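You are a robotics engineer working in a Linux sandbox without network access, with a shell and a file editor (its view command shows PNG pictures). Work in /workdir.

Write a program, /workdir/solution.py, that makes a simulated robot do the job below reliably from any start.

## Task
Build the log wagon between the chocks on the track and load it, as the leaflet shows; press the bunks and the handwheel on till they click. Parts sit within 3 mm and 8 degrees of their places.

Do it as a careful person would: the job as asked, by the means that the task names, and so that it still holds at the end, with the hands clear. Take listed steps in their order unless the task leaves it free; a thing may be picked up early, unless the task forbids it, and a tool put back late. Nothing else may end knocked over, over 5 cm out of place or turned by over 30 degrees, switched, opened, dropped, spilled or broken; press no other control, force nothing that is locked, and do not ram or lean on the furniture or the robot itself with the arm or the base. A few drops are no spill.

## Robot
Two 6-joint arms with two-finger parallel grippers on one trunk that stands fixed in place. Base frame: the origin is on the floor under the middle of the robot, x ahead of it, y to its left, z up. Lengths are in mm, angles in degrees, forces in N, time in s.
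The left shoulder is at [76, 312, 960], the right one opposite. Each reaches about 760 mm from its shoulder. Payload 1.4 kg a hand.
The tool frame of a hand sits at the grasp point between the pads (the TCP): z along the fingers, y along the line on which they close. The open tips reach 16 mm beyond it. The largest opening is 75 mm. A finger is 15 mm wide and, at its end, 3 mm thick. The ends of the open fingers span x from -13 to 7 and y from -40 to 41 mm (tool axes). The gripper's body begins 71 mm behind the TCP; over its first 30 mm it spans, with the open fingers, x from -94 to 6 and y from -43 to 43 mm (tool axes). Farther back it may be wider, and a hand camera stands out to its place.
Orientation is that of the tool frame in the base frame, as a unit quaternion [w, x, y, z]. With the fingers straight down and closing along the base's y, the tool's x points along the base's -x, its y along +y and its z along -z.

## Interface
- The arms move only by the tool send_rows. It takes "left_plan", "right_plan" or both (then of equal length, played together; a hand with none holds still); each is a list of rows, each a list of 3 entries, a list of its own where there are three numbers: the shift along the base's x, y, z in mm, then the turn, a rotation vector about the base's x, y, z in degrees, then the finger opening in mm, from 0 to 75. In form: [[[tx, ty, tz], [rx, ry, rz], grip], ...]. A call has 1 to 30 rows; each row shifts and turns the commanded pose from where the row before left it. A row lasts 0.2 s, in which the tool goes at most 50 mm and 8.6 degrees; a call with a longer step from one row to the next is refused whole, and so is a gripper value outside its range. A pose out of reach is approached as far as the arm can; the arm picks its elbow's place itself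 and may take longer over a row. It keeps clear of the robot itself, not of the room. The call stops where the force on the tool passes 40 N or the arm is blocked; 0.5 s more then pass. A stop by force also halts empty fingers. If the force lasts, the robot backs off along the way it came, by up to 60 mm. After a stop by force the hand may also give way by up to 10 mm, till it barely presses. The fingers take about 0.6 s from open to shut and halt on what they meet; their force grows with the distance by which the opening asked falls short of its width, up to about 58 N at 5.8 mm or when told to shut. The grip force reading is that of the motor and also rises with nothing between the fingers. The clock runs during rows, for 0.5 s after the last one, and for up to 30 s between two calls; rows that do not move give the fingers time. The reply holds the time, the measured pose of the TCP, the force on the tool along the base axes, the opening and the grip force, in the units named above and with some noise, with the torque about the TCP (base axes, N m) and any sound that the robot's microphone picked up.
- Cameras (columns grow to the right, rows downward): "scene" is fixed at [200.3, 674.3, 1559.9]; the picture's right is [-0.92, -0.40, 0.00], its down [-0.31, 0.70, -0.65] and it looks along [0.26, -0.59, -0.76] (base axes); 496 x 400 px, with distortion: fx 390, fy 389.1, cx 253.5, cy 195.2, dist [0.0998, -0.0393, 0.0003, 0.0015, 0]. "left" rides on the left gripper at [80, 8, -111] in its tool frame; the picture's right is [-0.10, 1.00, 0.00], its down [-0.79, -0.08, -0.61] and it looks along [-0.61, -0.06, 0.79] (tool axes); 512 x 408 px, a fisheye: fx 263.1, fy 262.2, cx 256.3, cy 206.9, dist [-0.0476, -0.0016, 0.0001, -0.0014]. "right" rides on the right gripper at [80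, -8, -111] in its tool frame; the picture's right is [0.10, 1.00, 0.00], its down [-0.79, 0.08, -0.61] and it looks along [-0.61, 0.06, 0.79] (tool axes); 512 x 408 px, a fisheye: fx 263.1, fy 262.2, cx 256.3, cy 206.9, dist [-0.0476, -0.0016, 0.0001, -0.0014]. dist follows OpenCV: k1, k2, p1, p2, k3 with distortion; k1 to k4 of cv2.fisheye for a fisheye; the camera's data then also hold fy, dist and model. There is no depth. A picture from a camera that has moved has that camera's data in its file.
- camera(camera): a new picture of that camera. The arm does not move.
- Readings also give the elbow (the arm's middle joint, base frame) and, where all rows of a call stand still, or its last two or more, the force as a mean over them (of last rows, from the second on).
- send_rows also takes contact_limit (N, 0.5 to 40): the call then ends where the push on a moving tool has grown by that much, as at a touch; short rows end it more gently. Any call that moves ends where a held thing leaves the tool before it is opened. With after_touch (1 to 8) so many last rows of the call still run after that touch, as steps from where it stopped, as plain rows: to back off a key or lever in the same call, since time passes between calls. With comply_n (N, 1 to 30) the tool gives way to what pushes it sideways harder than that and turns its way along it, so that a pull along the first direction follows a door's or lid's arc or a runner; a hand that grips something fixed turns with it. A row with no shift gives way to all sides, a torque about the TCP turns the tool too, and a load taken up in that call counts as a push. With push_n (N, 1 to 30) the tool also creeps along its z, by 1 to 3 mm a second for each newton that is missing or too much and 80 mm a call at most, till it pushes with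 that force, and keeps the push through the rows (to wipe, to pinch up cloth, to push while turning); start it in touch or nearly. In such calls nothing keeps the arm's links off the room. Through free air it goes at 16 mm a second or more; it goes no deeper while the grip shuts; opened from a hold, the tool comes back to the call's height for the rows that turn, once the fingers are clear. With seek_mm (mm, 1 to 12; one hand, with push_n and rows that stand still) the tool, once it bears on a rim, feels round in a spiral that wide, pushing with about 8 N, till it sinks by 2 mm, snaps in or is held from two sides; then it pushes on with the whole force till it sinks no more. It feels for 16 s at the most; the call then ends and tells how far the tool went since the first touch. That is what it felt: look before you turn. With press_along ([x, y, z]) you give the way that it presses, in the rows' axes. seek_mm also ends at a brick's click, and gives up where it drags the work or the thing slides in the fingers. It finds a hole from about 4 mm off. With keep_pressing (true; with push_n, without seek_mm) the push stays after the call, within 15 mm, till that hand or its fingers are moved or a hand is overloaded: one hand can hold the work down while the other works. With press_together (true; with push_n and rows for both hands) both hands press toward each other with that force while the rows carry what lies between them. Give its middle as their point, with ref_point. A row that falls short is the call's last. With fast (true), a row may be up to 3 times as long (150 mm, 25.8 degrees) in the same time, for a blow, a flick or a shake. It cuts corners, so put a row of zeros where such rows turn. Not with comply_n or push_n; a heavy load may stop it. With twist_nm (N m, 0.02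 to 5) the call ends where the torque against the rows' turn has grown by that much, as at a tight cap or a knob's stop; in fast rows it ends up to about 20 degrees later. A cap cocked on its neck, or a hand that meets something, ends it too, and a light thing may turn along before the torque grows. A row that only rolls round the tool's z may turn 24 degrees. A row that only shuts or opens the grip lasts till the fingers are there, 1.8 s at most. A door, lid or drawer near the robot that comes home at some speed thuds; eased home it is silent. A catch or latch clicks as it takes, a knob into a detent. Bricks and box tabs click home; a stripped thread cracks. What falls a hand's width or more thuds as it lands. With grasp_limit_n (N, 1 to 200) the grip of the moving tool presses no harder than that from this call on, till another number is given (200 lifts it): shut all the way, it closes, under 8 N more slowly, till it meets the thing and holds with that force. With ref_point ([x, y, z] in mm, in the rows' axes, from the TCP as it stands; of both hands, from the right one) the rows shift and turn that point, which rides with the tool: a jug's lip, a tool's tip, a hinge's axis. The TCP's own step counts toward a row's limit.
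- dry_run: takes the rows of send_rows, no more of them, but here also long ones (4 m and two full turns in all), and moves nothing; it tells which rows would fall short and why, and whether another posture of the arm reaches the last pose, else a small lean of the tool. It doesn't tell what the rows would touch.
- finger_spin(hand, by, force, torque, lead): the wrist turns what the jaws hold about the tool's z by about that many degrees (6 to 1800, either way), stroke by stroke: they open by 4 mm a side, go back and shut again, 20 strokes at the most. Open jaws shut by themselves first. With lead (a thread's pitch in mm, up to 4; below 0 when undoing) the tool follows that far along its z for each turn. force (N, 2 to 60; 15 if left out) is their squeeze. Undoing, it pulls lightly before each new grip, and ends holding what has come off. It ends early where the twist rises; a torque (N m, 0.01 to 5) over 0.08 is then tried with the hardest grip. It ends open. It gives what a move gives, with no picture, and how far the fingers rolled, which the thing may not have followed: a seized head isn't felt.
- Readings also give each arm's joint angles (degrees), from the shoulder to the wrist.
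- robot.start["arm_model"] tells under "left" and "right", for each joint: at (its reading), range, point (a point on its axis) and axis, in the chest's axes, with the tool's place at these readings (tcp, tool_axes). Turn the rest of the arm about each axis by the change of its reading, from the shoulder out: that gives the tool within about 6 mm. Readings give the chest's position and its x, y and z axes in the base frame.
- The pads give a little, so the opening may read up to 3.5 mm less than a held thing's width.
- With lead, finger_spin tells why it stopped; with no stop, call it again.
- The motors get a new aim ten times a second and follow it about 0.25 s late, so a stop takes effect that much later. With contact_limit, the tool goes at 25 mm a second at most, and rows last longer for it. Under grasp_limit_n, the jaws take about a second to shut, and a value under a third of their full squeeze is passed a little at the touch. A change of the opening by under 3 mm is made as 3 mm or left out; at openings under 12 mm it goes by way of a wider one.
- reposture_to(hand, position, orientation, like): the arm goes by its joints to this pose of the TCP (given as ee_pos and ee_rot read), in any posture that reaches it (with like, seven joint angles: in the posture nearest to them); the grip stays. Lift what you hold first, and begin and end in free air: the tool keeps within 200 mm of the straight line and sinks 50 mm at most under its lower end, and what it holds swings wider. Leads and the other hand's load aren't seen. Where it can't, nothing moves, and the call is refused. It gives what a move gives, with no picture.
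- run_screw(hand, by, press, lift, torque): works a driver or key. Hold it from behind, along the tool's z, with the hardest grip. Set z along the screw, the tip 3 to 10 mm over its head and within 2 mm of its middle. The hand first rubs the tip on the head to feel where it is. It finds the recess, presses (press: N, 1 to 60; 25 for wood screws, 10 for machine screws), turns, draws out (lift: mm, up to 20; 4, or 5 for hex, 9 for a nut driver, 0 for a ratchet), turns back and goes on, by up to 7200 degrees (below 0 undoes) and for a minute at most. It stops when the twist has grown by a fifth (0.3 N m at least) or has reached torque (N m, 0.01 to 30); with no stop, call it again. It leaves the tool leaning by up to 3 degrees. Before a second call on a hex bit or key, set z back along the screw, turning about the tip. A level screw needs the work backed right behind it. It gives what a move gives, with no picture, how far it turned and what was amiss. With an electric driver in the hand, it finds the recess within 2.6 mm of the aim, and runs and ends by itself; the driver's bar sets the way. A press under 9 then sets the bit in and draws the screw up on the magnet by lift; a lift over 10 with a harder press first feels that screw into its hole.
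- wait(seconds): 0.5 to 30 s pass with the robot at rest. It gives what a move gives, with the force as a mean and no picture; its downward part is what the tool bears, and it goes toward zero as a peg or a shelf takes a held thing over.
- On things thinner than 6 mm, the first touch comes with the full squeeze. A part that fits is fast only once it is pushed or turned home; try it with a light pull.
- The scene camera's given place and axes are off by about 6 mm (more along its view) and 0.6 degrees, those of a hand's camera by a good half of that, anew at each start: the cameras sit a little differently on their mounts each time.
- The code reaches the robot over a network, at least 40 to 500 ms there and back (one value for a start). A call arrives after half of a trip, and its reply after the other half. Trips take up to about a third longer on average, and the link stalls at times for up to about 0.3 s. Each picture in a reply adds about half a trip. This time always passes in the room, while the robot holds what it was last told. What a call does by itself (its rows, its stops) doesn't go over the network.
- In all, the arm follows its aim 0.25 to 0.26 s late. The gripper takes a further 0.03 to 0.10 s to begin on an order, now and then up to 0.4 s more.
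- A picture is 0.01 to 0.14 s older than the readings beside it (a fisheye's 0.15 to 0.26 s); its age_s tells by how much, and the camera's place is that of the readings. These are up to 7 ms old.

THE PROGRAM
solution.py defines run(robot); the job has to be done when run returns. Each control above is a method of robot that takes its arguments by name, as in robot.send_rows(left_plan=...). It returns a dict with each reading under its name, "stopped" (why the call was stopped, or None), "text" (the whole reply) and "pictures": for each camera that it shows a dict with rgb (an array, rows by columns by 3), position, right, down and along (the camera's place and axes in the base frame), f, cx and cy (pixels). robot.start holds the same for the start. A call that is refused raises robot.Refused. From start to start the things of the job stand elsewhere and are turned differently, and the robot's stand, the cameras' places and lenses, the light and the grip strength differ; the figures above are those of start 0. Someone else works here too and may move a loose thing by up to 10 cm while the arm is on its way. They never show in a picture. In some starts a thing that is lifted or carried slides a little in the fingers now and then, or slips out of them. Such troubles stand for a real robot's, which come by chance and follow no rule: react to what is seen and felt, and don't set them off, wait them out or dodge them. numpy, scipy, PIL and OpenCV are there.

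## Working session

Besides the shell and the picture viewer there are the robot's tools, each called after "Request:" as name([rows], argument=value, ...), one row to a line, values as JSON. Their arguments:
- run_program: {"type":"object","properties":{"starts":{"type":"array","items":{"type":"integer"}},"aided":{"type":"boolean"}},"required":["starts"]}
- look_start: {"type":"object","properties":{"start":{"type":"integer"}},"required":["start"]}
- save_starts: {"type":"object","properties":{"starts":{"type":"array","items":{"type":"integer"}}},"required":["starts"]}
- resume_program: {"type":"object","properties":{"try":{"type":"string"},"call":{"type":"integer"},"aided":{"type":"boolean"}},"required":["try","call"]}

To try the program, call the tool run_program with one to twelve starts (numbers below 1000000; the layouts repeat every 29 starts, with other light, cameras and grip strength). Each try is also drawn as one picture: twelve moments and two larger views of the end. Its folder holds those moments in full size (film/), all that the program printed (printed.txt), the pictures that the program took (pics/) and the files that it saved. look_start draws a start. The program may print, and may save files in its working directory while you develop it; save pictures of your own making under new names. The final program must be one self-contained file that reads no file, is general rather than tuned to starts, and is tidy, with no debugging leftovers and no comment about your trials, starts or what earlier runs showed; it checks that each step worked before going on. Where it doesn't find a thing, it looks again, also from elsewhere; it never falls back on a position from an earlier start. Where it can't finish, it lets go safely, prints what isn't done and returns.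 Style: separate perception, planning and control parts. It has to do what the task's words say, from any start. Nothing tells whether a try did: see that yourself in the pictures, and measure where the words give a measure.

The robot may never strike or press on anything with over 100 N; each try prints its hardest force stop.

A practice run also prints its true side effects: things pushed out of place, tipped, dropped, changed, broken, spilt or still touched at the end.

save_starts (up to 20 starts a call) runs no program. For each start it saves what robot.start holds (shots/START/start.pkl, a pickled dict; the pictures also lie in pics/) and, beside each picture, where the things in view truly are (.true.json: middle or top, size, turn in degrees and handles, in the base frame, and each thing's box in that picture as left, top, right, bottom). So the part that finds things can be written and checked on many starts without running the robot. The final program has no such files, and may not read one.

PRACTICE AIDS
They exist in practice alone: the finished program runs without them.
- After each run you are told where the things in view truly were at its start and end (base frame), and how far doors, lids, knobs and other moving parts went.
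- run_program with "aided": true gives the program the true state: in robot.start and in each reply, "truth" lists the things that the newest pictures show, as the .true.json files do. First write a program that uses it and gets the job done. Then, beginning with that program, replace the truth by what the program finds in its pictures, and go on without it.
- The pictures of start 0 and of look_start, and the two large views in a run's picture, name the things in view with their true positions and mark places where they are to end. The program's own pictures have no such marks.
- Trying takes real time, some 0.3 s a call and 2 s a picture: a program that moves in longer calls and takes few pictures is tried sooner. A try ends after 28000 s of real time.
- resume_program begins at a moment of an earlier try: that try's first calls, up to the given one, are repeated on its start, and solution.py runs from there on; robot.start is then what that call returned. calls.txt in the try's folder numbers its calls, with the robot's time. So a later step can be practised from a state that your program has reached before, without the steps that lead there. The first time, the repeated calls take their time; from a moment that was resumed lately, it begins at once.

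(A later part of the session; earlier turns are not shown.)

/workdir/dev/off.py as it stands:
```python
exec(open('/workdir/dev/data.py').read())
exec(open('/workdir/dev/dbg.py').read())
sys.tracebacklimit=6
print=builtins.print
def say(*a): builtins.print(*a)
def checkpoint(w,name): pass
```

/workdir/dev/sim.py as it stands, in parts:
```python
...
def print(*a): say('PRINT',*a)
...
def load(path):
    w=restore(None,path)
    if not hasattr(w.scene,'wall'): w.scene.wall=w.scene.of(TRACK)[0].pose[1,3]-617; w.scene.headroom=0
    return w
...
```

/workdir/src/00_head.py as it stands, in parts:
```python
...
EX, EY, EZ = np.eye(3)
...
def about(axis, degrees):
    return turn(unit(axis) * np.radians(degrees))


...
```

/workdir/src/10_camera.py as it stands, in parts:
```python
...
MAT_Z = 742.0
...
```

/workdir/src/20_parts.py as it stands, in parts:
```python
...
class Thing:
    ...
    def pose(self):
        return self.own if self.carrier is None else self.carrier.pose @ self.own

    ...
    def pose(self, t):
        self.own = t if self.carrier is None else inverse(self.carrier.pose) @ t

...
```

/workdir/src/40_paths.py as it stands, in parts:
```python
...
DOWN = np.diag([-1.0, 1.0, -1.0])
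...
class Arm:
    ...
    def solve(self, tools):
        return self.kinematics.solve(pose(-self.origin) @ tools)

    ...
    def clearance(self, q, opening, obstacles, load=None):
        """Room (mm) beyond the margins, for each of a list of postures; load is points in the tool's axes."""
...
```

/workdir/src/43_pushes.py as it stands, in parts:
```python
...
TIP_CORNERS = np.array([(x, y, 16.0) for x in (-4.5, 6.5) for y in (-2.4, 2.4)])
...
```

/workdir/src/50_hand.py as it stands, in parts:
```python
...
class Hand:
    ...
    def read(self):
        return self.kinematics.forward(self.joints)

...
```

```bash
cd /workdir && cat src/40_paths.py src/24_scene.py src/61_search.py
```

```text
# ======================================================================================================
# Planning: room for the arm
# ======================================================================================================

DOWN = np.diag([-1.0, 1.0, -1.0])
ARMS_APART = 26.0
PARKED = np.array([-28.0, 5, 104, 60, 90, 0])
PLINTH = box((-200, 166), both_ways(440), (0, 908))


def finger_spheres():
    """Rows of (x, distance from the pad's plane, z, radius, margin) that fill a finger."""
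    rows, z = [], Fingers.Z[-1] - 1.2
    while z > Fingers.Z[0]:
        radius = np.interp(z, Fingers.Z, Fingers.THICK) / 2
        front, back = Fingers.FRONT - radius, np.interp(z, Fingers.Z, Fingers.BACK) + radius
        margin = np.interp(z, (-40, 8), (2.5, 0.5))
        rows += [(x, radius, z, radius, margin) for x in np.linspace(back, front, int((front - back) / radius / 2) + 2)]
        z -= 1.7 * radius
    return np.array(rows)


FINGER_SPHERES = finger_spheres()


class Arm:
    """An arm as the planner sees it: true joint angles, in the mat's coordinates."""

    def __init__(self, start, side):
        self.side = side
        self.kinematics = Kinematics(start, side)
        self.calibration = Calibration(self.kinematics)

    @property
    def origin(self):
        return self.calibration.state[Calibration.ORIGIN]

    @property
    def mount(self):
        return self.calibration.mount

    @property
    def base(self):
        return self.kinematics.points[0] + self.origin

    def solve(self, tools):
        return self.kinematics.solve(pose(-self.origin) @ tools)

    def forward(self, q):
        return pose(self.origin) @ self.kinematics.forward(q)

    def spare(self, q):
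        return self.kinematics.spare(q - self.calibration.state[:6] * [0, 0, 0, 1, 1, 1])

    def spheres(self, q, opening):
        """Spheres that fill the arm at an array of postures: centres, radii, and the margins they want."""
        tool, points, axes = self.kinematics.chain(q)
        fingers = [FINGER_SPHERES * [1, side, 1, 1, 1] + [0, side * opening / 2, 0, 0, 0] for side in SIDES]
        lens = self.mount[:3, 3]
        body = [(x, y, -80, 13, 2) for x in np.linspace(-82, -6, 4) for y in np.linspace(-34, 34, 5)]
        body += [(-44, 0, z, 33, 4) for z in (-110, -135, -160)] + [(-80, 0, -102, 20, 3)]
        body += [(*p, 6, 3) for p in np.linspace((-5, 0, -125), lens - 12 * self.mount[:3, 2], 7)[:-1]]
        body += [(*lens - 12 * self.mount[:3, 2], 17, 2)]
        hand = np.concatenate([*fingers, body])
        centres = hand[:, :3] @ tool[..., :3, :3].swapaxes(-1, -2) + tool[..., None, :3, 3]
        links = [points[..., a, :] + share * (points[..., a + 1, :] - points[..., a, :])
                 for a in (1, 2) for share in np.linspace(0.2, 1, 5)]
        links += [points[..., 4, :], points[..., 4, :] - 30 * axes[..., 4, :]]
        return (np.concatenate([centres, np.stack(links, -2)], -2) + self.origin,
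                np.r_[hand[:, 3], [44] * 10, 36, 36], np.r_[hand[:, 4], [8] * 12])

    def solids(self, q, opening):
        """The arm as an obstacle for the other one."""
        tool, points, axes = self.kinematics.chain(q)
        hand = union([Fingers(opening).body, box((-95, 8), both_ways(max(opening / 2 + 26, 47)), (-95, -60)),
                      cylinder((-44, 0, -90), (-44, 0, -200), 34),
                      box((-20, 104), self.mount[1, 3] + np.array([-16, 16]), (-138, -100))])
        links = [cylinder(points[k] - 40 * unit(points[k + 1] - points[k]),
                          points[k + 1] + 40 * unit(points[k + 1] - points[k]), 45) for k in (1, 2)]
        links.append(cylinder(points[4] + 30 * axes[4], points[4] - 70 * axes[4], 36))
        return (hand.at(tool) + union(links)).at(pose(self.origin))

    def own_room(self, q):
        """Room between the hand and the robot's plinth and upper arm, which the robot judges by its readings."""
        tool, points, axes = self.kinematics.chain(q - self.calibration.state[:6])
        hand = np.array([(-44, 0, -110, 37), (-44, 0, -160, 37), (-80, 0, -102, 23), (0, 0, -20, 45), (0, 0, -70, 40),
                         (*self.mount[:3, 3] - 12 * self.mount[:3, 2], 19)])
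        centres = hand[:, :3] @ tool[:, :3, :3].swapaxes(1, 2) + tool[:, None, :3, 3]
        centres = np.concatenate([centres, points[:, 3:5], (points[:, 4] - 30 * axes[:, 4])[:, None]], 1)
        shoulder, link = points[:, 1:2], points[:, 2:3] - points[:, 1:2]
        along = np.clip(((centres - shoulder) * link).sum(2) / (link * link).sum(2), -0.2, 1)
        to_link = np.linalg.norm(centres - shoulder - along[..., None] * link, axis=2) - 58
        to_plinth = PLINTH.distance(centres.reshape(-1, 3)).reshape(len(q), -1)
        return (np.minimum(to_link, to_plinth) - np.r_[hand[:, 3], 52, 44, 44]).min(1)

    def clearance(self, q, opening, obstacles, load=None):
        """Room (mm) beyond the margins, for each of a list of postures; load is points in the tool's axes."""
        centres, radii, margins = self.spheres(q, opening)
        need = radii + margins
        room = self.own_room(q)
        room[room >= 0] = 30.0
        if load is not None:
            tools = self.forward(q)
            centres = np.concatenate([centres, load @ tools[:, :3, :3].swapaxes(1, 2) + tools[:, None, :3, 3]], 1)
            need = np.r_[need, np.zeros(len(load))]
        low, high = centres.min(0), centres.max(0)
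        for group in np.array_split(np.argsort(need), 4):
            a, b = low[group].min(0), high[group].max(0)
            near = obstacles.near((a + b) / 2, np.linalg.norm(b - a) / 2 + need[group].max() + 30)
            distance = near.distance(centres[:, group].reshape(-1, 3)).reshape(len(q), -1)
            room = np.minimum(room, (distance - need[group]).min(1))
        return room


def plan_path(arm, start, goal, opening, obstacles, load=None, roundabout=True):
    """Postures that lead from start to goal with room to spare, or None."""
    ends, sway = np.array([start, goal]), np.array([1, 1, 0.7, 0.5, 0.5, 0.4])
    end_room = arm.clearance(ends, opening, obstacles, load)
    end_tools = arm.forward(ends)

    def roomy(q):
        away = np.linalg.norm(arm.forward(q)[:, None, :3, 3] - end_tools[:, :3, 3], axis=2)
        need = np.minimum((np.minimum(end_room, 0.5 * end_room) - 0.5 + 0.15 * away).min(1), 14)
        return arm.clearance(q, opening, obstacles, load) >= need

    def free(a, b):
        q = np.linspace(a, b, int(np.abs((b - a) * sway).max() / 1.5) + 2)
        return all(roomy(part).all() for part in (q[::5], q))

    if free(start, goal):
        return [goal]
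    lifts = np.pad([(-4, -2, 4), (-9, 0, 4), (-16, 5, 4), (-25, 16, 0), (-38, 32, 0), (-55, 50, 0)], ((0, 0), (1, 2)))
    nodes = np.concatenate([*ends[:, None] + lifts, *(arm.solve(pose(height * EZ) @ end_tools) for height in (25, 60, 120))])
    scatter = np.random.default_rng(0).normal(size=(160, 6)) * np.linspace(4, 22, 160)[:, None] / sway
    for vias in (nodes, np.r_[nodes, np.resize(np.r_[ends, ends, nodes[4:8]], scatter.shape) + scatter])[:1 + roundabout]:
        vias = vias[(arm.spare(vias) > -3) & (vias[:, 2] < 150)]
        route = shortest_route(np.concatenate([ends, vias[roomy(vias)] if len(vias) else vias]), sway, free)
        if route is not None:
            return route
    return None


def shortest_route(nodes, scale, free):
    """The nodes after the first on the shortest free way to the second, or None; legs are judged only when needed."""
    lengths = np.linalg.norm((nodes[:, None] - nodes) * scale, axis=2) + 3
    judged = {}
    for _ in range(300):
        before = csgraph.dijkstra(lengths, indices=1, return_predecessors=True)[1]
        if before[0] < 0:
            break
        route = [0]
        while route[-1] != 1:
            route.append(before[route[-1]])
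        for a, b in zip(route, route[1:]):
            if (a, b) not in judged:
                judged[a, b] = judged[b, a] = free(nodes[a], nodes[b])
            if not judged[a, b]:
                lengths[a, b] = lengths[b, a] = 0
                break
        else:
            return list(nodes[route[1:]])
    return None


def parked(arm, room):
    """A posture in which the arm is folded up and swung as far aside as the room allows."""
    postures = PARKED + np.outer(np.arange(0, 41, 5), np.eye(6)[0])
    return postures[np.argmax(arm.clearance(postures, 75, room) > 12)]


def plan_views(arm, target, opening, obstacles, distance, elevation, azimuths=(0,), fault=None):
    """Postures from which the camera sees the target from about one of those ways, the best first.

    Azimuth 0 is from the shoulder. fault tells what else speaks against a place of the camera."""
    bearing = np.degrees(np.arctan2(*(target - arm.base)[1::-1]))
    tools, costs = [], []
    asides = sorted({azimuth + aside for azimuth in azimuths for aside in (0, -20, 20, -40, 40)})
    slopes = [slope for slope in elevation - np.array([0, 10, 20, 32, -10, -20]) if 14 < slope < 86]
    for far, slope, aside in itertools.product((1.0, 1.17, 1.33, 1.5, 1.9, 2.4), slopes, asides):
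        heading = about(EZ, bearing + aside)
        eye = target - far * distance * heading @ about(EY, slope) @ EX
        cost = 6 * (far - 1) + ((slope - elevation) / 16) ** 2 + (np.abs(aside - np.array(azimuths)).min() / 35) ** 2
        cost += fault(eye) if fault else 0
        for off in (12, 22, 32):
            rot = heading @ about(EY, slope - off - np.degrees(np.arcsin(arm.mount[2, 2]))) @ DOWN
            tools.append(pose(eye - rot @ arm.mount[:3, 3], rot))
            costs.append(cost + ((off - 22) / 16) ** 2)
    q = arm.solve(np.array(tools))
    order = np.argsort(costs + (np.maximum(q[:, 0] - 45, 0) / 12) ** 2)
    order = order[(arm.spare(q[order]) > 8) & (q[order, 2] < 140)]
    for batch in np.array_split(order, len(order) // 12 + 1) if len(order) else ():
        yield from q[batch[(arm.clearance(q[batch], opening, obstacles) > 12) & (arm.own_room(q[batch]) > 8)]]
# ======================================================================================================
# Perception: what is known of the room
# ======================================================================================================

FIXED = (0.15, 0.15, 0.15, 0.05, 0.05, 0.05)
RESTING = (3, 3, 0.7, 1.5, 1.5, 6)
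SEATED = (1.0, 1.0, 0.5, 0.5, 0.5, 1.0)
GRASPED = (0.8, 0.8, 0.4, 1.5, 1.0, 3)
IN_HAND = (0.25, 0.4, 0.7, 1.0, 0.8, 1.0)
SLID = (1.5, 0.5, 5, 2, 10, 2)
LET_GO = (2.5, 2.5, 2, 4, 4, 5)


def staying(first, prior):
    """A merit for fits that slightly favours those near a first pose."""
    return lambda fit: fit.support - min(0.002 * difference(fit.pose, first) @ prior @ difference(fit.pose, first), 0.05)


class Scene:
    """The things, the latest views of them, and the parts of the room that the arms keep out of."""

    def __init__(self):
        self.things, self.views, self.origin = [], collections.deque(maxlen=16), None
        self.mat, self.headroom, self.wall = np.zeros((0, 3)), 108.0, -440.0

    @property
    def room(self):
        """The table with some headroom above it, the wall to its right, and all that may hold a leaflet not yet found."""
        room = box((150, 1500), (-1200, 1200), (600, MAT_Z + self.headroom)) + box((-500, 1500), (-1500, self.wall), (0, 1800))
        return room if self.of(LEAFLET) else room + box((570, 1500), (-300, 330), (600, 1050))

    def of(self, *kinds):
        return [thing for thing in self.things if thing.kind in kinds]

    def solids(self, *but):
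        """The solids of all things but these and what rides on them."""
        return union(thing.solids for thing in self.things if not any(thing.rides_on(other) for other in but))

    def screens(self, thing):
        return union(other.solids for other in self.things if other is not thing).near(thing.centre, 240)

    def shows(self, thing, views):
        """Whether one of the views shows a fair part of a thing."""
        return any(len(visible_lines(thing.kind.shape, thing.pose, view, self.screens(thing))[0]) > 15 for view in views)

    def bare_mat(self, xs, ys):
        """A grid of spots about the track's middle, and which of them the views show as bare mat."""
        x, y = self.of(TRACK)[0].pose[:2, 3]
        grid = np.stack(np.meshgrid(x + xs, y + ys, [MAT_Z]), -1)[:, :, 0]
        return grid, evidence(list(self.views), grid.reshape(-1, 3), "mat")[0].reshape(grid.shape[:2]) > 0.3

    def map_wall(self):
        """The wall stands just beyond where the mat is last seen."""
        grid, bare = self.bare_mat(np.arange(-220, 200, 10), np.arange(-900, -300, 5))
        self.wall = grid[bare.mean(1) > 0.15, 0, 1].min(initial=self.wall + 12) - 12

    def map_mat(self):
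        """Notes the spots before the track round which the views show bare mat."""
        grid, bare = self.bare_mat(np.arange(-300, -50, 10), np.arange(-220, 221, 10))
        self.mat = grid[ndimage.distance_transform_edt(np.pad(ndimage.binary_closing(bare), 1))[1:-1, 1:-1] >= 4]

    def free_spots(self, part, count=7):
        """Some spots of bare mat, well apart from all things but this one."""
        room = self.solids(part).distance(self.mat)
        spots = self.mat[room > min(0.6 * room.max(initial=0), 0.5 * part.kind.radius + 35)]
        return [spots.mean(0)[:2], *thinned(spots, count - 1)[:, :2]] if len(spots) else []

    def adjust(self, priors, views):
        """Fits the things and the views together, with the help of the landmarks that the views show."""
        landmarks = [thing for thing in self.of(*LANDMARKS)
                     if min(thing.solids.distance(np.array([view.pose[:3, 3] for view in views]))) < 260]
        priors = {thing: spread_prior(FIXED) for thing in landmarks} | priors
        return adjust(priors, views, {thing: self.screens(thing) for thing in priors}) if priors else {}

    def follow(self, thing, views, spread, expected=()):
        """The best fit of a thing near where it was, and the prior that holds it there.

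        Where it may be expected, it is taken to be unless that fits worse."""
        if spread is IN_HAND:
            return self.follow_held(thing, views)
        prior, screens, first = spread_prior(spread), self.screens(thing), thing.pose
        loose = np.array(spread) * [1, 1, 1, *[np.pi / 180] * 3] * (np.array(spread) >= [2, 2, 2, 4, 4, 4])
        guesses = [first, *slides(thing.kind, first, (0.1, 0.2, 0.35) if thing.kind is LOG and loose.any() else ())]
        guesses += [nudged(first, size * step) for step in np.diag(loose) if step.any() for size in (-2.5, -1, 1, 2.5)]
        fit = best_fit(thing.kind.shape, guesses, views, prior, screens, staying(first, prior), first)
        if len(expected) and (loose.any() or fit.support < 0.75):
            other = best_fit(thing.kind.shape, expected, views, spread_prior(SEATED), screens, lambda fit: fit.support)
            if other.support > fit.support - 0.08 * loose.any():
                return other, spread_prior(SEATED)
        return fit, prior

    def follow_held(self, thing, views):
        """As follow. A thing is taken to keep its place in the fingers unless it fits clearly better slid or swung."""
        tool, first, screens = thing.carrier.tool, thing.pose, self.screens(thing)
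        closing, up, pad = tool[:3, 1], way_out(tool), pose(apply(tool, PAD))
        grip = pose(pad[:3, 3] - first[:3, 3], np.array([np.cross(closing, up), closing, up]).T)
        firm, loose = spread_prior(IN_HAND, grip), spread_prior(SLID, grip)
        kept = fit_shape(thing.kind.shape, first, views, firm, screens=screens)
        if kept.support > 0.8:
            return kept, firm
        swung = [pad @ spun(closing, angle) @ inverse(pad) @ first for angle in (0, -5, 5, -12, 12, -25, 25)]
        guesses = [shifted(t, -drop * up) for t in swung for drop in (0, 4, 9)]
        guesses += [shifted(first, grip[:3, :3] @ step) for step in ((-3, 0, 0), (3, 0, 0), (0, 0, 3), (0, 0, 7))]
        slid = best_fit(thing.kind.shape, guesses, views, loose, screens, staying(first, loose), first)
        return (slid, firm) if slid.support > kept.support + 0.07 else (kept, firm)
# ======================================================================================================
# Control: looking for things
# ======================================================================================================

SURE = 0.06


class Searcher(Worker):
    """Takes the cameras to where things may be, till it has found them."""

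    KIT = {FRAME_BOARD: 1, FRAME: 1, STAKE: 4, COUPLER: 2, HANDWHEEL: 1, LOG_BOARD: 1, LOG: 3, BUNK: 2, WHEELSET: 2}
    # Where things are sought first, as corners of a region about the track's middle.
    LEFT, RIGHT = ((-240, 130), (300, 420)), ((-240, -470), (150, -100))
    TABLE = ((-250, -520), (320, 520))

    def survey(self):
        """Finds the track, the leaflet behind it and the kit on both sides."""
        scene = self.scene
        self.glance()
        if not self.gather(TRACK, 1, np.array([(330, -150), (700, 280)])):
            raise Trouble("the track was not found")
        track = scene.of(TRACK)[0]
        track.pose = TRACK.nearest(track.pose, flat_pose(0, 0, 0, -90))
        scene.map_wall()
        if not self.gather(LEAFLET, 1, self.region(((190, -200), (290, 80)))):
            raise Trouble("the leaflet was not found")
        scene.headroom = 88
        self.scan(self.region(((-160, 0), (-140, 0))), ((0, 65),), 2)
        scene.map_mat()
        for corners, ways, kinds in ((self.LEFT, ((0, 68), (-55, 52), (55, 52)), list(self.KIT)[:5]),
                                     (self.RIGHT, ((35, 62), (-40, 60)), list(self.KIT)[5:])):
            scene.views.clear()
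            self.scan(self.region(corners), ways)
            for kind in kinds:
                hints = [board.pose @ hole for board in scene.of(FRAME_BOARD) for hole in stake_holes() if kind is STAKE]
                self.gather(kind, self.KIT[kind], self.region(corners), hints)
        scene.headroom = 0
        scene.views.clear()

    def glance(self):
        """First pictures from high up, from which each arm learns how it truly stands."""
        for hand, spots in ((self.left, ((390, 200, 0, 5), (400, 90, -15, 10), (430, 330, 10, 25))),
                            (self.right, ((390, -130, 10, 5), (400, -20, 20, 10), (420, -260, 0, 20)))):
            if hand is self.right:
                hand.calibration.share_origin(self.left.calibration)
            for x, y, yaw, lean in spots:
                self.go(hand, hand.arm.solve(pose((x, y, 900), about(EZ, yaw) @ about(EY, -lean) @ DOWN)))
                self.look([hand])
            self.park(hand)

    def region(self, corners):
        return self.scene.of(TRACK)[0].pose[:2, 3] + corners

    def scan(self, corners, ways, hands=1, distance=240, height=755):
        """Takes pictures of a region with the nearest empty hands, from each (azimuth, elevation)."""
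        counts = np.maximum(np.round(np.ptp(corners, axis=0) / 200), 1)
        spots = np.array(list(itertools.product(*(low + (high - low) * (np.arange(count) + 0.5) / count
                                                  for low, high, count in zip(*corners, counts)))))
        empty = [hand for hand in self.hands if not hand.held]
        away = np.array([np.linalg.norm(spots - hand.arm.base[:2], axis=1) for hand in empty])
        for hand, own in zip(empty, away):
            for spot in spots[(own == away.min(0)) | (own < 640) & (hands > 1)]:
                self.park(self.other(hand))
                for azimuth, elevation in ways:
                    if self.face(hand, (*spot, height), distance, elevation, (azimuth,)):
                        self.look([hand])

    def seek(self, kind, count, corners, hints=(), top=MAT_Z + 12, but=(), margin=0.0):
        """The poses of up to so many things of a kind; it looks again from elsewhere if need be."""
        found, top = [], MAT_Z if kind in LANDMARKS else top

        def find_more(hints):
            others = self.scene.solids(*but) + union(kind.shape.body.at(t) for t in found)
            more, doubtful = find(kind, list(self.scene.views), (*corners[0], MAT_Z), (*corners[1], top),
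                                  count - len(found), others, hints, margin)
            found.extend(more)
            return doubtful

        if hints:
            find_more(hints)
        for ways in (((-30, 75), (60, 45)), ((20, 50), (-70, 45)), ()):
            doubtful = find_more(()) if len(found) < count else []
            if len(found) == count or not ways:
                return found
            for spot in doubtful[:2]:
                self.scan(np.array([spot[:2]] * 2), ways, 1, 170 + min(kind.radius, 110), spot[2])
            if not doubtful or ways[0][0] > 0:
                self.scan(corners, ways[:1])

    def gather(self, kind, count, corners, hints=()):
        """Adds things of a kind to the scene; tells whether there were so many. One that has toppled needs a closer look."""
        found = [Thing(kind, t) for t in self.seek(kind, count, corners, hints)]
        for thing in found:
            thing.doubted = len(kind.rests) > 1 and thing.pose[2, 2] < 0.8
        self.scene.things += found
        return len(found) == count

    def inspect(self, thing):
        """The pose of a thing that is still about where it was, from close pictures; or None."""
        scene, kind = self.scene, thing.kind
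        scene.views.clear()
        self.scan(np.array([thing.centre[:2]] * 2), ((0, 68), (-60, 45), (60, 45)), 1 + bool(thing.carrier),
                  170 + min(kind.radius, 90), thing.centre[2])
        views = best_views(scene.views, thing.centre)
        if thing.carrier and views:
            fit = scene.follow(thing, views, LET_GO)[0]
            if fit.support > LOOKS[kind].least:
                return fit.pose
        others, low, high = scene.solids(thing), thing.centre - 40, thing.centre + 40
        for hints in ([thing.pose], ()):
            for t in find(kind, list(scene.views), (*low[:2], MAT_Z), high, 1, others, hints, SURE)[0]:
                return t
        return None

    def search(self, kind, lost=None):
        """The pose of a missing thing: round where it was last, or else anywhere on the table; or None."""
        scene, table = self.scene, self.region(self.TABLE)
        wagon = self.region(((-60, -150), (60, 150)))
        regions = [lost.centre[:2] + np.array([[-reach], [reach]]) for reach in (125, 230) if lost]
        regions += [self.region(corners) for corners in (self.LEFT, self.RIGHT, ((-240, -140), (150, 160)))]
        scene.headroom = 60
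        try:
            found = lost and self.inspect(lost)
            for k, corners in enumerate(np.clip(regions, *table) if found is None else ()):
                near = bool(lost) and k == 0
                scene.views.clear()
                self.scan(corners, ((0, 70), (-55, 50), (55, 50)) if near else ((-35, 62), (35, 62)), 1 + near, 240 + 40 * near)
                top = MAT_Z + (105 if ((corners[0] < wagon[1]) & (corners[1] > wagon[0])).all() else 30)
                for t in self.seek(kind, 1, corners, (), top, [lost] * bool(lost), SURE):
                    return t
            return found
        finally:
            scene.headroom = 0
```

```bash
cd /workdir && cat dev/dbg.py dev/mk.sh; ls runs | tail -20; ls runs/045_start24 | head -30; cat /tmp/p1.py; cat /tmp/p2.py
```

```text
# ---- development harness ----
import pickle, time, os, re, traceback
np.set_printoptions(precision=2, suppress=True, linewidth=200)
cv2.setNumThreads(1)
class DBG:
    n=0; f=None; truth={}; t0=time.process_time(); shot=0; robot=None
def say(*a):
    if DBG.f is None: DBG.f=open('log.txt','w')
    print('[%d %.0fs]'%(DBG.n,time.process_time()-DBG.t0),*a,file=DBG.f,flush=True)
_call=Link.call
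def call(self,name,**a):
    DBG.n+=1
    r=_call(self,name,**a)
    if r.get('truth'): DBG.last_truth=r['truth']
    for t in r.get('truth',[]): DBG.truth[(t['name'],tuple(t['centre']))]=t
    txt=r['text']; extra=[l for l in txt.split('\n') if not re.match(r'(time_s|left_|right_|chest|$)',l)]
    if name!='camera' and (r.get('stopped') or len(extra)>DBG.__dict__.get('quiet',1)): say('   >>',name,{k:v for k,v in a.items() if 'plan' not in k},r.get('stopped'),' / '.join(extra)[:400])
    return r
Link.call=call
def dd(a,b):
    d=difference(a,b); d[3:]=np.degrees(d[3:]); return d
def overlay(v,things,scene,centre,name,half=80,sc=3):
    u=np.round(v.project(centre)).astype(int); u=np.clip(u,half-20,[511-half+20,407-half+20])
    im=cv2.warpAffine(v.rgb[:,:,::-1],np.array([[-sc,0,sc*(u[0]+half)],[0,-sc,sc*(u[1]+half)]],float),(2*half*sc,2*half*sc),flags=cv2.INTER_CUBIC)
    im=(255*(im/255.)**0.7).astype(np.uint8)
    for t,col in zip(things,[(0,0,255),(255,255,0),(0,255,255),(255,0,255)]*3):
        for q in (u+half-visible_lines(t.kind.shape,t.pose,v,scene.screens(t))[1])*sc: cv2.circle(im,tuple(np.round(q*16).astype(int)),14,col,-1,cv2.LINE_AA,4)
    cv2.putText(im,name,(5,18),0,0.55,(0,255,255),2); os.makedirs('o',exist_ok=True); cv2.imwrite('o/'+name+'.jpg',im,[1,88])
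_look=Worker.look
def look(self,hands,spreads=None,expected=None):
    before={t:t.pose for t in spreads or {}}; own={t:t.own for t in before}; tools=[h.tool for h in hands]
    missing=_look(self,hands,spreads,expected); views=list(self.scene.views)[-len(hands):]
    for k,(h,v,t) in enumerate(zip(hands,views,tools)):
        name='%03d'%v.n
        say('  look',name,h.side,'share %.2f'%v.share,'innov',dd(h.tool,t),'doubt %.2f'%v.doubt(h.tool[:3,3]))
        if spreads: overlay(v,list(spreads),self.scene,list(spreads)[0].centre,name)
        if DBG.__dict__.get('keep',True):
            os.makedirs('w',exist_ok=True)
            pickle.dump(dict(rgb=v.rgb,side=h.side,pose=v.pose,cov=v.covariance,share=v.share,mount=v.mount,opening=v.fingers.opening,screens=(v.screens.poses,v.screens.halves,v.screens.round),things=[(t.kind.name,t.pose,t is h.held) for t in self.scene.things]),open('w/'+name+'.pkl','wb'))
    for t in before:
        f=self.fits.get(t)
        say('     ',t.kind.name,'MISSING' if t in missing else 'HIDDEN' if f is None else ' '.join('%.2f/%d'%e for e in f.each),'own moved',dd(t.own,own[t]),'at',t.pose[:3,3])
    return missing
Worker.look=look
class _P(pickle.Pickler):
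    def persistent_id(s,o):
        if isinstance(o,Kind): return ('kind',o.name)
        if isinstance(o,type) and globals().get(o.__name__) is o: return ('class',o.__name__)
        if o is DBG.robot: return ('robot','')
class _U(pickle.Unpickler):
    def persistent_load(s,p):
        if p[0]=='kind': return [k for k in globals().values() if isinstance(k,Kind) and k.name==p[1]][0]
        return globals()[p[1]] if p[0]=='class' else DBG.robot
def checkpoint(w,name):
    views=w.scene.views; w.scene.views=collections.deque(maxlen=views.maxlen); reading=w.link.reading; w.link.reading={k:v for k,v in reading.items() if k!='pictures'}
    with open('cp_%s.pkl'%name,'wb') as f: _P(f).dump((w,DBG.n,DBG.truth))
    w.scene.views=views; w.link.reading=reading; say('== checkpoint',name,'call',DBG.n)
def restore(robot,path):
    DBG.robot=robot; w,DBG.n,DBG.truth=_U(open(path,'rb')).load(); return w
def save_lens(robot):
    if 'left' in robot.start.get('pictures',{}): pickle.dump(robot.start['pictures'],open('lens.pkl','wb'))

_restore=restore
def restore(robot,path):
    w=_restore(robot,path)
    for h in w.hands:
        if not hasattr(h,'wander'): h.wander=np.zeros(6); h.last_joints=h.motors
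    return w
_plan=Job.plan
def plan(self,place):
    t0=time.process_time(); r=_plan(self,place)
    if r is None: say('PLAN',place.name,'NONE','%.1fs'%(time.process_time()-t0)); return r
    part,tr=r; say('PLAN',place.name,part.centre,tr.arm.side,'cost %.1f'%tr.cost,'take',tr.take.tool[:3,2],'%.0f'%tr.take.opening,'put',tr.put.tool[:3,2],'%.0f'%tr.put.opening,'stage',tr.stage and tr.stage.settled[:3,3],'%.1fs'%(time.process_time()-t0)); return r
Job.plan=plan
def traced(cls,name,show):
    f=getattr(cls,name)
    def g(self,*a,**k):
        r=f(self,*a,**k); say('  ',name,*show(self,r,*a)); return r
    setattr(cls,name,g)
def _miss(f): m=f.place.miss(f.part); return m[0],'%.1f'%m[1]
traced(Fitting,'align',lambda s,r,*a:_miss(s)); traced(Fitting,'lower',lambda s,r,*a:(a[0],*_miss(s),s.hand.force))
traced(Fitting,'run',lambda s,r,*a:('RESULT',s.place.name,*_miss(s)))
traced(Hand,'ease',lambda s,r,*a:(s.side,s.force,s.tool[:3,3])); traced(Worker,'drag',lambda s,r,*a:(a[2].shift,)); traced(Worker,'let_go',lambda s,r,*a:(a[0].force,))
traced(Hand,'press',lambda s,r,*a:(s.side,a,s.link.clicks,s.force)); traced(Worker,'take',lambda s,r,*a:('opening',a[0].opening))
Builder=Job
_refine=refine
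def refine(kind,t,views,others):
    t0=time.process_time(); f=_refine(kind,t,views,others)
    if f.support>LOOKS[kind].least-0.15: say('     refine',kind.name,apply(f.pose,kind.centre),'s%.2f p%.2f'%(f.support,paint_score(kind,f.pose,views)),'up %.2f'%f.pose[2,2],len(views),'%.1fs'%(time.process_time()-t0))
    return f
_find=find
def find(kind,views,low,high,count,others,hints=(),margin=0.):
    r=_find(kind,views,low,high,count,others,hints,margin); say('FIND',kind.name,count,len(views),'views ->',[apply(t,kind.centre) for t in r[0]],len(r[1]))
    if getattr(DBG,'keepfind',True) and DBG.f is not None:
        os.makedirs('f',exist_ok=True); pickle.dump(dict(kind=kind.name,views=[getattr(v,'n',None) for v in views],low=low,high=high,count=count,others=(others.poses,others.halves,others.round),hints=hints,found=r[0]),open('f/%03d_%s.pkl'%(DBG.n,kind.name.replace(' ','')),'wb'))
    return r
_snap=Worker.snap
def snap(self,hand):
    v=_snap(self,hand); v.n=DBG.n; return v
Worker.snap=snap

import builtins
def print(*a,**k):
    if 'file' in k: return builtins.print(*a,**k)
    say('PRINT',*a); DBG.troubles=DBG.__dict__.get('troubles',0)+1
    if str(a[0]).startswith(('Not done','The wagon','CRASH','calls')): builtins.print(*[str(x)[:60] for x in a])
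_work_on=Job.work_on
def work_on(self,place):
    if DBG.n>2000 or DBG.__dict__.get('troubles',0)>11: raise RuntimeError('dev cap')
    checkpoint(self,'%04d'%DBG.n); return _work_on(self,place)
Job.work_on=work_on
_glide=Hand.glide
def glide(self,point,goal,*a):
    n=DBG.n; r=_glide(self,point,goal,*a); say('     glide',self.side,'left %.1f'%r,'off',(apply(self.tool,point)-goal)[:2],'F',self.force,DBG.n-n,'calls'); return r
Hand.glide=glide
for _n in ('search','put_away','withdraw','review','set_down'): traced(Job,_n,lambda s,r,*a:(r if not isinstance(r,np.ndarray) else r[:3,3],))
_run=run
def run(robot):
    DBG.robot=robot; save_lens(robot)
    try: _run(robot)
    except Exception: say(traceback.format_exc()); print('CRASH',traceback.format_exc()[-400:])
    print('calls',DBG.n,'cpu %.0f'%(time.process_time()-DBG.t0))
traced(Snapping,'run',lambda s,r,*a:('SNAPPED',s.place.name,*_miss(s)))
_restore2=restore
def restore(robot,path):
    w=_restore2(robot,path)
    for p in w.places: p.snaps=p.kind in (BUNK,HANDWHEEL)
    return w
#!/bin/bash
cd /workdir; python - "$@" <<'P'
import glob,sys
parts=[open(f).read().strip('\n') for f in sorted(glob.glob('src/*.py'))+sys.argv[1:]]
open('solution.py','w').write('\n\n\n'.join(parts)+'\n')
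P
python -m py_compile solution.py && wc -l solution.py
035_start8
040_start0
040_start1
040_start10
040_start13
040_start2
040_start24
040_start26
040_start3
040_start4
040_start5
040_start6
040_start9
041_start24
042_start24
043_start24
044_start24
045_start2
045_start24
046_start24
calls.txt
cp_0055.pkl
cp_0101.pkl
cp_0147.pkl
cp_0199.pkl
cp_0213.pkl
cp_0234.pkl
cp_0248.pkl
cp_0266.pkl
cp_0308.pkl
cp_0336.pkl
cp_0364.pkl
cp_0391.pkl
cp_0419.pkl
cp_0445.pkl
cp_0471.pkl
cp_0497.pkl
f
film
film.png
lens.pkl
log.txt
o
pics
printed.txt
solution.py
w
import sys; A=sys.argv[1:]; sys.argv=['x']
exec(open('/workdir/dev/sim.py').read())
def plot(w,name):
    S=0.62; im=np.full((int(720*S),int(760*S),3),255,np.uint8)
    def px(p): return (int((620-p[1])*S),int((920-p[0])*S))
    for t in w.scene.things:
        h=apply(t.pose,t.kind.shape.hull)
        if t.kind is LEAFLET: h=h[h[:,2]<790]
        cv2.polylines(im,[cv2.convexHull(np.array([px(p) for p in h]))],True,(0,0,255) if t.kind in (COUPLER,HANDWHEEL) else (90,90,90),1)
    b=w.left.arm.base
    for r in (600,650,700,750): cv2.circle(im,px(b),int(r*S),(255,180,120),1)
    cv2.putText(im,name,(5,18),0,0.6,(0,0,0),2); return im
cps={c.split('start')[1].split('/')[0]:c for c in open('/tmp/cps.txt').read().split()}
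ims=[]
for a in A:
    w=load(cps[a]); ims.append(plot(w,a))
    builtins.print(a,'track',w.scene.of(TRACK)[0].pose[:2,3],[(t.kind.name[:4],'r%.0f'%np.linalg.norm((t.centre-w.left.arm.base)[:2]),'z%.0f'%t.centre[2],'up%.1f'%t.pose[2,2]) for t in w.scene.of(COUPLER,HANDWHEEL)])
sheet(ims,3)
import sys; A=sys.argv[1:]; sys.argv=['x']
exec(open('/workdir/dev/sim.py').read())
cps={c.split('start')[1].split('/')[0]:c for c in open('/tmp/cps.txt').read().split()}
w=load(cps['3']); arm=w.left.arm; b=arm.base; print=builtins.print
w.scene.things=[t for t in w.scene.things if t.kind not in (FRAME,HANDWHEEL)]
part=max(w.scene.of(COUPLER),key=lambda t:t.centre[0])
allthings=list(w.scene.things)
for name,things in (('open',[t for t in allthings if t.kind is not FRAME_BOARD]),('board',allthings)):
  w.scene.things=things
  for rough in (0,1):
    out=[]
    for yaw in range(0,180,20):
        res='-'
        for r in range(720,640,-8):
            part.pose=flat_pose(b[0]+r,b[1]+30,MAT_Z,yaw); k=as_it_lies(part) if rough else COUPLER
            h=Holds(arm,k,Site(part.pose,w.scene.room+w.scene.solids(part),8),k.grips)
            if h.offers():
                best=min(filter(None,(h.best(j) for j in range(len(k.grips)) if h.least[j]<np.inf)),key=lambda x:x.cost)
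                res='%d(l%.0f,e%.0f)'%(r,np.degrees(np.arccos(-best.tool[2,2])),arm.solve(best.tool)[2]); break
        out.append(res)
    print(name,'rough' if rough else 'fine',' '.join(out))
print(arm.kinematics.points-arm.kinematics.points[0],arm.kinematics.tool[:3,3]-arm.kinematics.points[0],abs(arm.kinematics.links))
```

```bash
cd /workdir && cat /tmp/cps.txt; rm -f v/a.png; python3 /tmp/p1.py 3 7 24 23 11 8 14 0 10 2>&1 | tail -12 | cut -c1-250; python3 /tmp/p2.py 2>&1 | tail -14 | cut -c1-250
```

```text
runs/040_start0/cp_0056.pkl
runs/040_start1/cp_0056.pkl
runs/040_start2/cp_0055.pkl
runs/040_start3/cp_0056.pkl
runs/040_start4/cp_0057.pkl
runs/040_start5/cp_0056.pkl
runs/040_start6/cp_0055.pkl
runs/040_start9/cp_0056.pkl
runs/040_start10/cp_0056.pkl
runs/040_start13/cp_0056.pkl
runs/040_start24/cp_0055.pkl
runs/040_start26/cp_0056.pkl
runs/035_start7/cp_survey.pkl
runs/035_start8/cp_survey.pkl
runs/035_start11/cp_survey.pkl
runs/035_start14/cp_survey.pkl
runs/035_start22/cp_survey.pkl
runs/035_start23/cp_survey.pkl
runs/035_start28/cp_survey.pkl
3 track [598.71  45.08] [('coup', 'r529', 'z756', 'up1.0'), ('coup', 'r743', 'z748', 'up1.0'), ('hand', 'r659', 'z749', 'up1.0')]
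7 track [592.86 148.03] [('coup', 'r522', 'z756', 'up1.0'), ('coup', 'r748', 'z747', 'up1.0'), ('hand', 'r581', 'z756', 'up1.0')]
24 track [603.41 148.86] [('coup', 'r518', 'z755', 'up1.0'), ('coup', 'r738', 'z748', 'up1.0'), ('hand', 'r663', 'z749', 'up1.0')]
23 track [572.82   1.8 ] [('coup', 'r468', 'z756', 'up1.0'), ('coup', 'r723', 'z748', 'up1.0'), ('hand', 'r604', 'z757', 'up1.0')]
11 track [582.81  51.16] [('coup', 'r381', 'z756', 'up1.0'), ('coup', 'r699', 'z748', 'up1.0'), ('hand', 'r637', 'z750', 'up1.0')]
8 track [535.16  -2.27] [('coup', 'r453', 'z756', 'up1.0'), ('coup', 'r704', 'z748', 'up1.0'), ('hand', 'r633', 'z749', 'up1.0')]
14 track [540.04 148.75] [('coup', 'r447', 'z756', 'up1.0'), ('coup', 'r713', 'z747', 'up1.0'), ('hand', 'r548', 'z757', 'up1.0')]
0 track [583.6  103.28] [('coup', 'r487', 'z756', 'up1.0'), ('coup', 'r640', 'z748', 'up1.0'), ('hand', 'r689', 'z749', 'up1.0')]
10 track [576.51  94.1 ] [('coup', 'r556', 'z756', 'up1.0'), ('coup', 'r491', 'z756', 'up1.0'), ('hand', 'r727', 'z749', 'up1.0')]
open fine 696(l50,e38) 664(l45,e45) 656(l50,e42) 656(l50,e45) 680(l50,e44) 664(l45,e45) 664(l50,e45) - 664(l50,e43)
open rough 680(l50,e45) 680(l50,e45) 680(l50,e45) 680(l50,e45) 680(l50,e45) 680(l50,e45) 680(l50,e45) 680(l50,e45) 680(l50,e45)
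board fine 672(l45,e44) 664(l45,e45) 656(l50,e42) - 664(l45,e43) 664(l45,e45) 648(l45,e45) - 648(l45,e43)
board rough 664(l45,e44) 664(l45,e44) 664(l45,e44) 664(l45,e44) 664(l45,e44) 664(l45,e44) 664(l45,e44) 664(l45,e44) 664(l45,e44)
[[  0.    0.    0. ]
 [ 16.7  11.   40.9]
 [ 35.9  23.7 303.9]
 [245.4 162.2 327. ]
 [278.4 184.1 253. ]
 [245.4 162.5 217.7]] [201.1 162.9  86.8] [264.01 252.2 ]
```

View /workdir/v/a.png

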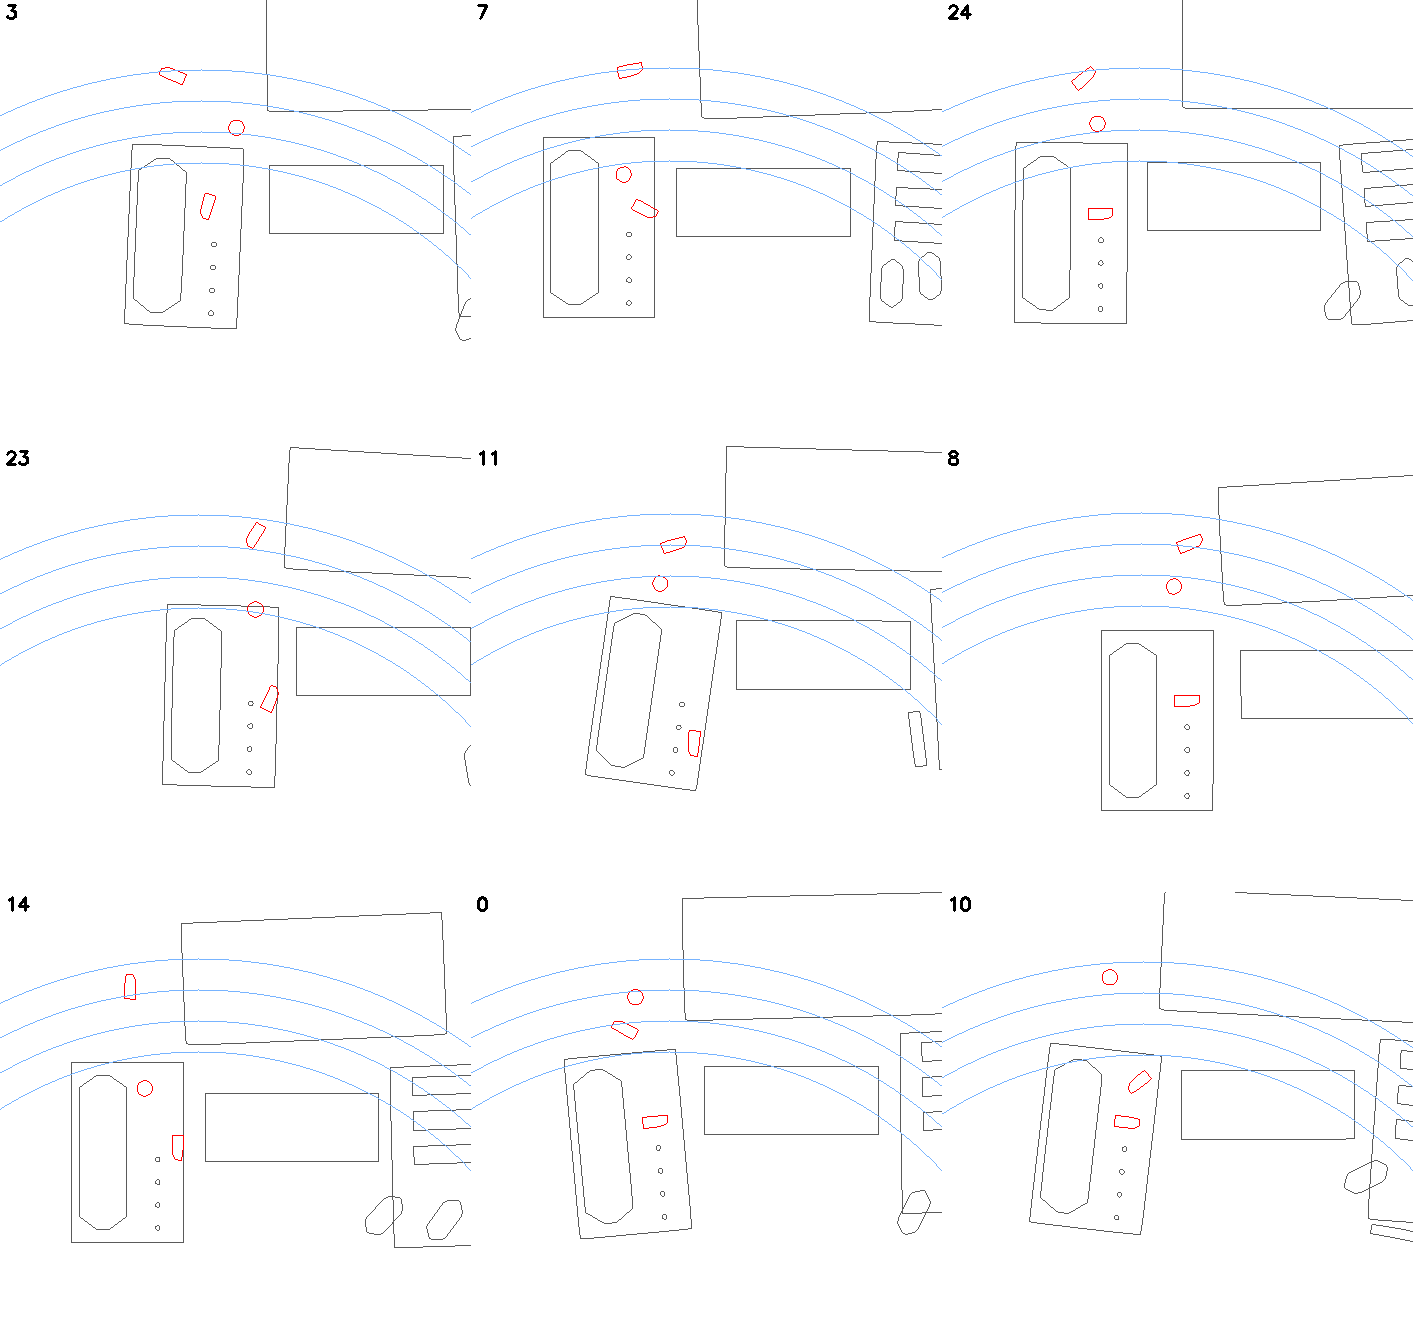

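```bash
cd /workdir && cat > /tmp/p3.py <<'E'
import sys; A=sys.argv[1:]; sys.argv=['x']
exec(open('/workdir/dev/sim.py').read())
cps={c.split('start')[1].split('/')[0]:c for c in open('/tmp/cps.txt').read().split()}
w=load(cps['3']); arm=w.left.arm; b=arm.base; print=builtins.print
K=arm.kinematics
print('base',b,'limits',K.limits.tolist(),'straight',K.straight)
for h in (3,10,40):
  print('tip height',h)
  for roll in (0,30,45,60,75,90,105,120):
    out=[]
    for elb in (26,19,10):
      best=(0,0,0)
      for sgn in (1,-1):
       for yaw in (-20,-10,0,10,20):
        for lean in range(20,90,2):
          rs=np.arange(640,800,2.)
          rot=about(EZ,yaw)@about(EY,-lean)@DOWN@about(EZ,sgn*roll)
          c=TIP_CORNERS[np.argmin(TIP_CORNERS@rot[2])]
          tools=np.array([pose(np.array([b[0]+r,b[1],MAT_Z+h])-rot@c,rot) for r in rs])
          q=arm.solve(tools); ok=(q[:,2]>K.straight+elb)&(np.abs(q[:,5])<119)&(q[:,3]>K.limits[3,0])
          if ok.any():
            k=np.flatnonzero(ok)[-1]
            if rs[k]>best[0] and arm.clearance(q[k:k+1],0,w.scene.room)[0]>0: best=(rs[k],lean,yaw*sgn)
      out.append('%d(l%d,y%d)'%best)
    print('  roll',roll,*out)
E
python3 /tmp/p3.py 2>&1 | tail -32 | cut -c1-250; grep -h -E "drag" runs/040_start*/log.txt | head -20 | cut -c1-160; grep -c drag runs/040_start*/log.txt
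```

```text
base [ 57.9  295.75 918.33] limits [[-148.0, 173.0], [-88.0, 118.0], [2.0, 175.0], [-88.0, 88.0], [2.0, 178.0], [-118.0, 118.0]] straight 13.767572242370633
tip height 3
  roll 0 692(l52,y0) 698(l52,y0) 704(l52,y0)
  roll 30 716(l58,y-10) 722(l58,y-10) 728(l58,y-10)
  roll 45 730(l62,y-10) 736(l62,y-20) 742(l62,y-10)
  roll 60 748(l70,y-20) 754(l70,y-20) 760(l70,y-20)
  roll 75 746(l66,y-20) 754(l66,y-20) 758(l66,y-20)
  roll 90 748(l64,y-20) 754(l64,y-20) 760(l64,y-20)
  roll 105 734(l54,y-10) 740(l54,y-10) 744(l54,y-20)
  roll 120 720(l48,y0) 726(l48,y0) 732(l48,y0)
tip height 10
  roll 0 706(l56,y0) 712(l56,y0) 718(l56,y0)
  roll 30 722(l60,y-10) 728(l60,y-10) 732(l60,y-10)
  roll 45 740(l66,y-10) 746(l66,y-10) 752(l66,y-10)
  roll 60 752(l72,y-10) 758(l72,y-20) 764(l72,y-10)
  roll 75 752(l70,y-20) 758(l70,y-20) 764(l70,y-20)
  roll 90 754(l68,y-20) 760(l68,y-20) 766(l68,y-20)
  roll 105 742(l58,y-10) 748(l58,y-10) 752(l58,y-20)
  roll 120 730(l52,y0) 736(l52,y0) 742(l52,y0)
tip height 40
  roll 0 734(l66,y0) 742(l66,y0) 746(l66,y0)
  roll 30 750(l72,y-10) 756(l72,y-10) 762(l72,y-10)
  roll 45 760(l78,y-10) 766(l78,y-10) 772(l78,y-10)
  roll 60 764(l80,y-10) 770(l80,y-10) 774(l80,y-20)
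  roll 75 764(l78,y-20) 770(l78,y-20) 776(l80,y-20)
  roll 90 764(l74,y-20) 770(l74,y-20) 776(l76,y-20)
  roll 105 762(l74,y-10) 768(l72,y-10) 772(l70,y-10)
  roll 120 754(l66,y0) 760(l66,y0) 766(l66,y0)
[409 98s]    drag [-66.37 -22.24   0.  ]
[423 109s]    drag [-66.39 -22.2    0.  ]
[437 120s]    drag [-66.4  -22.16   0.  ]
[451 130s]    drag [-49.91  -3.     0.  ]
[465 134s]    drag [-49.91  -3.01   0.  ]
[479 143s]    drag [-49.91  -2.99   0.  ]
[493 150s]    drag [-49.91  -2.99   0.  ]
[507 159s]    drag [-49.91  -3.     0.  ]
runs/040_start0/log.txt:0
runs/040_start1/log.txt:0
runs/040_start10/log.txt:0
runs/040_start13/log.txt:0
runs/040_start2/log.txt:0
runs/040_start24/log.txt:0
runs/040_start26/log.txt:0
runs/040_start3/log.txt:8
runs/040_start4/log.txt:0
runs/040_start5/log.txt:0
runs/040_start6/log.txt:0
runs/040_start9/log.txt:0
```

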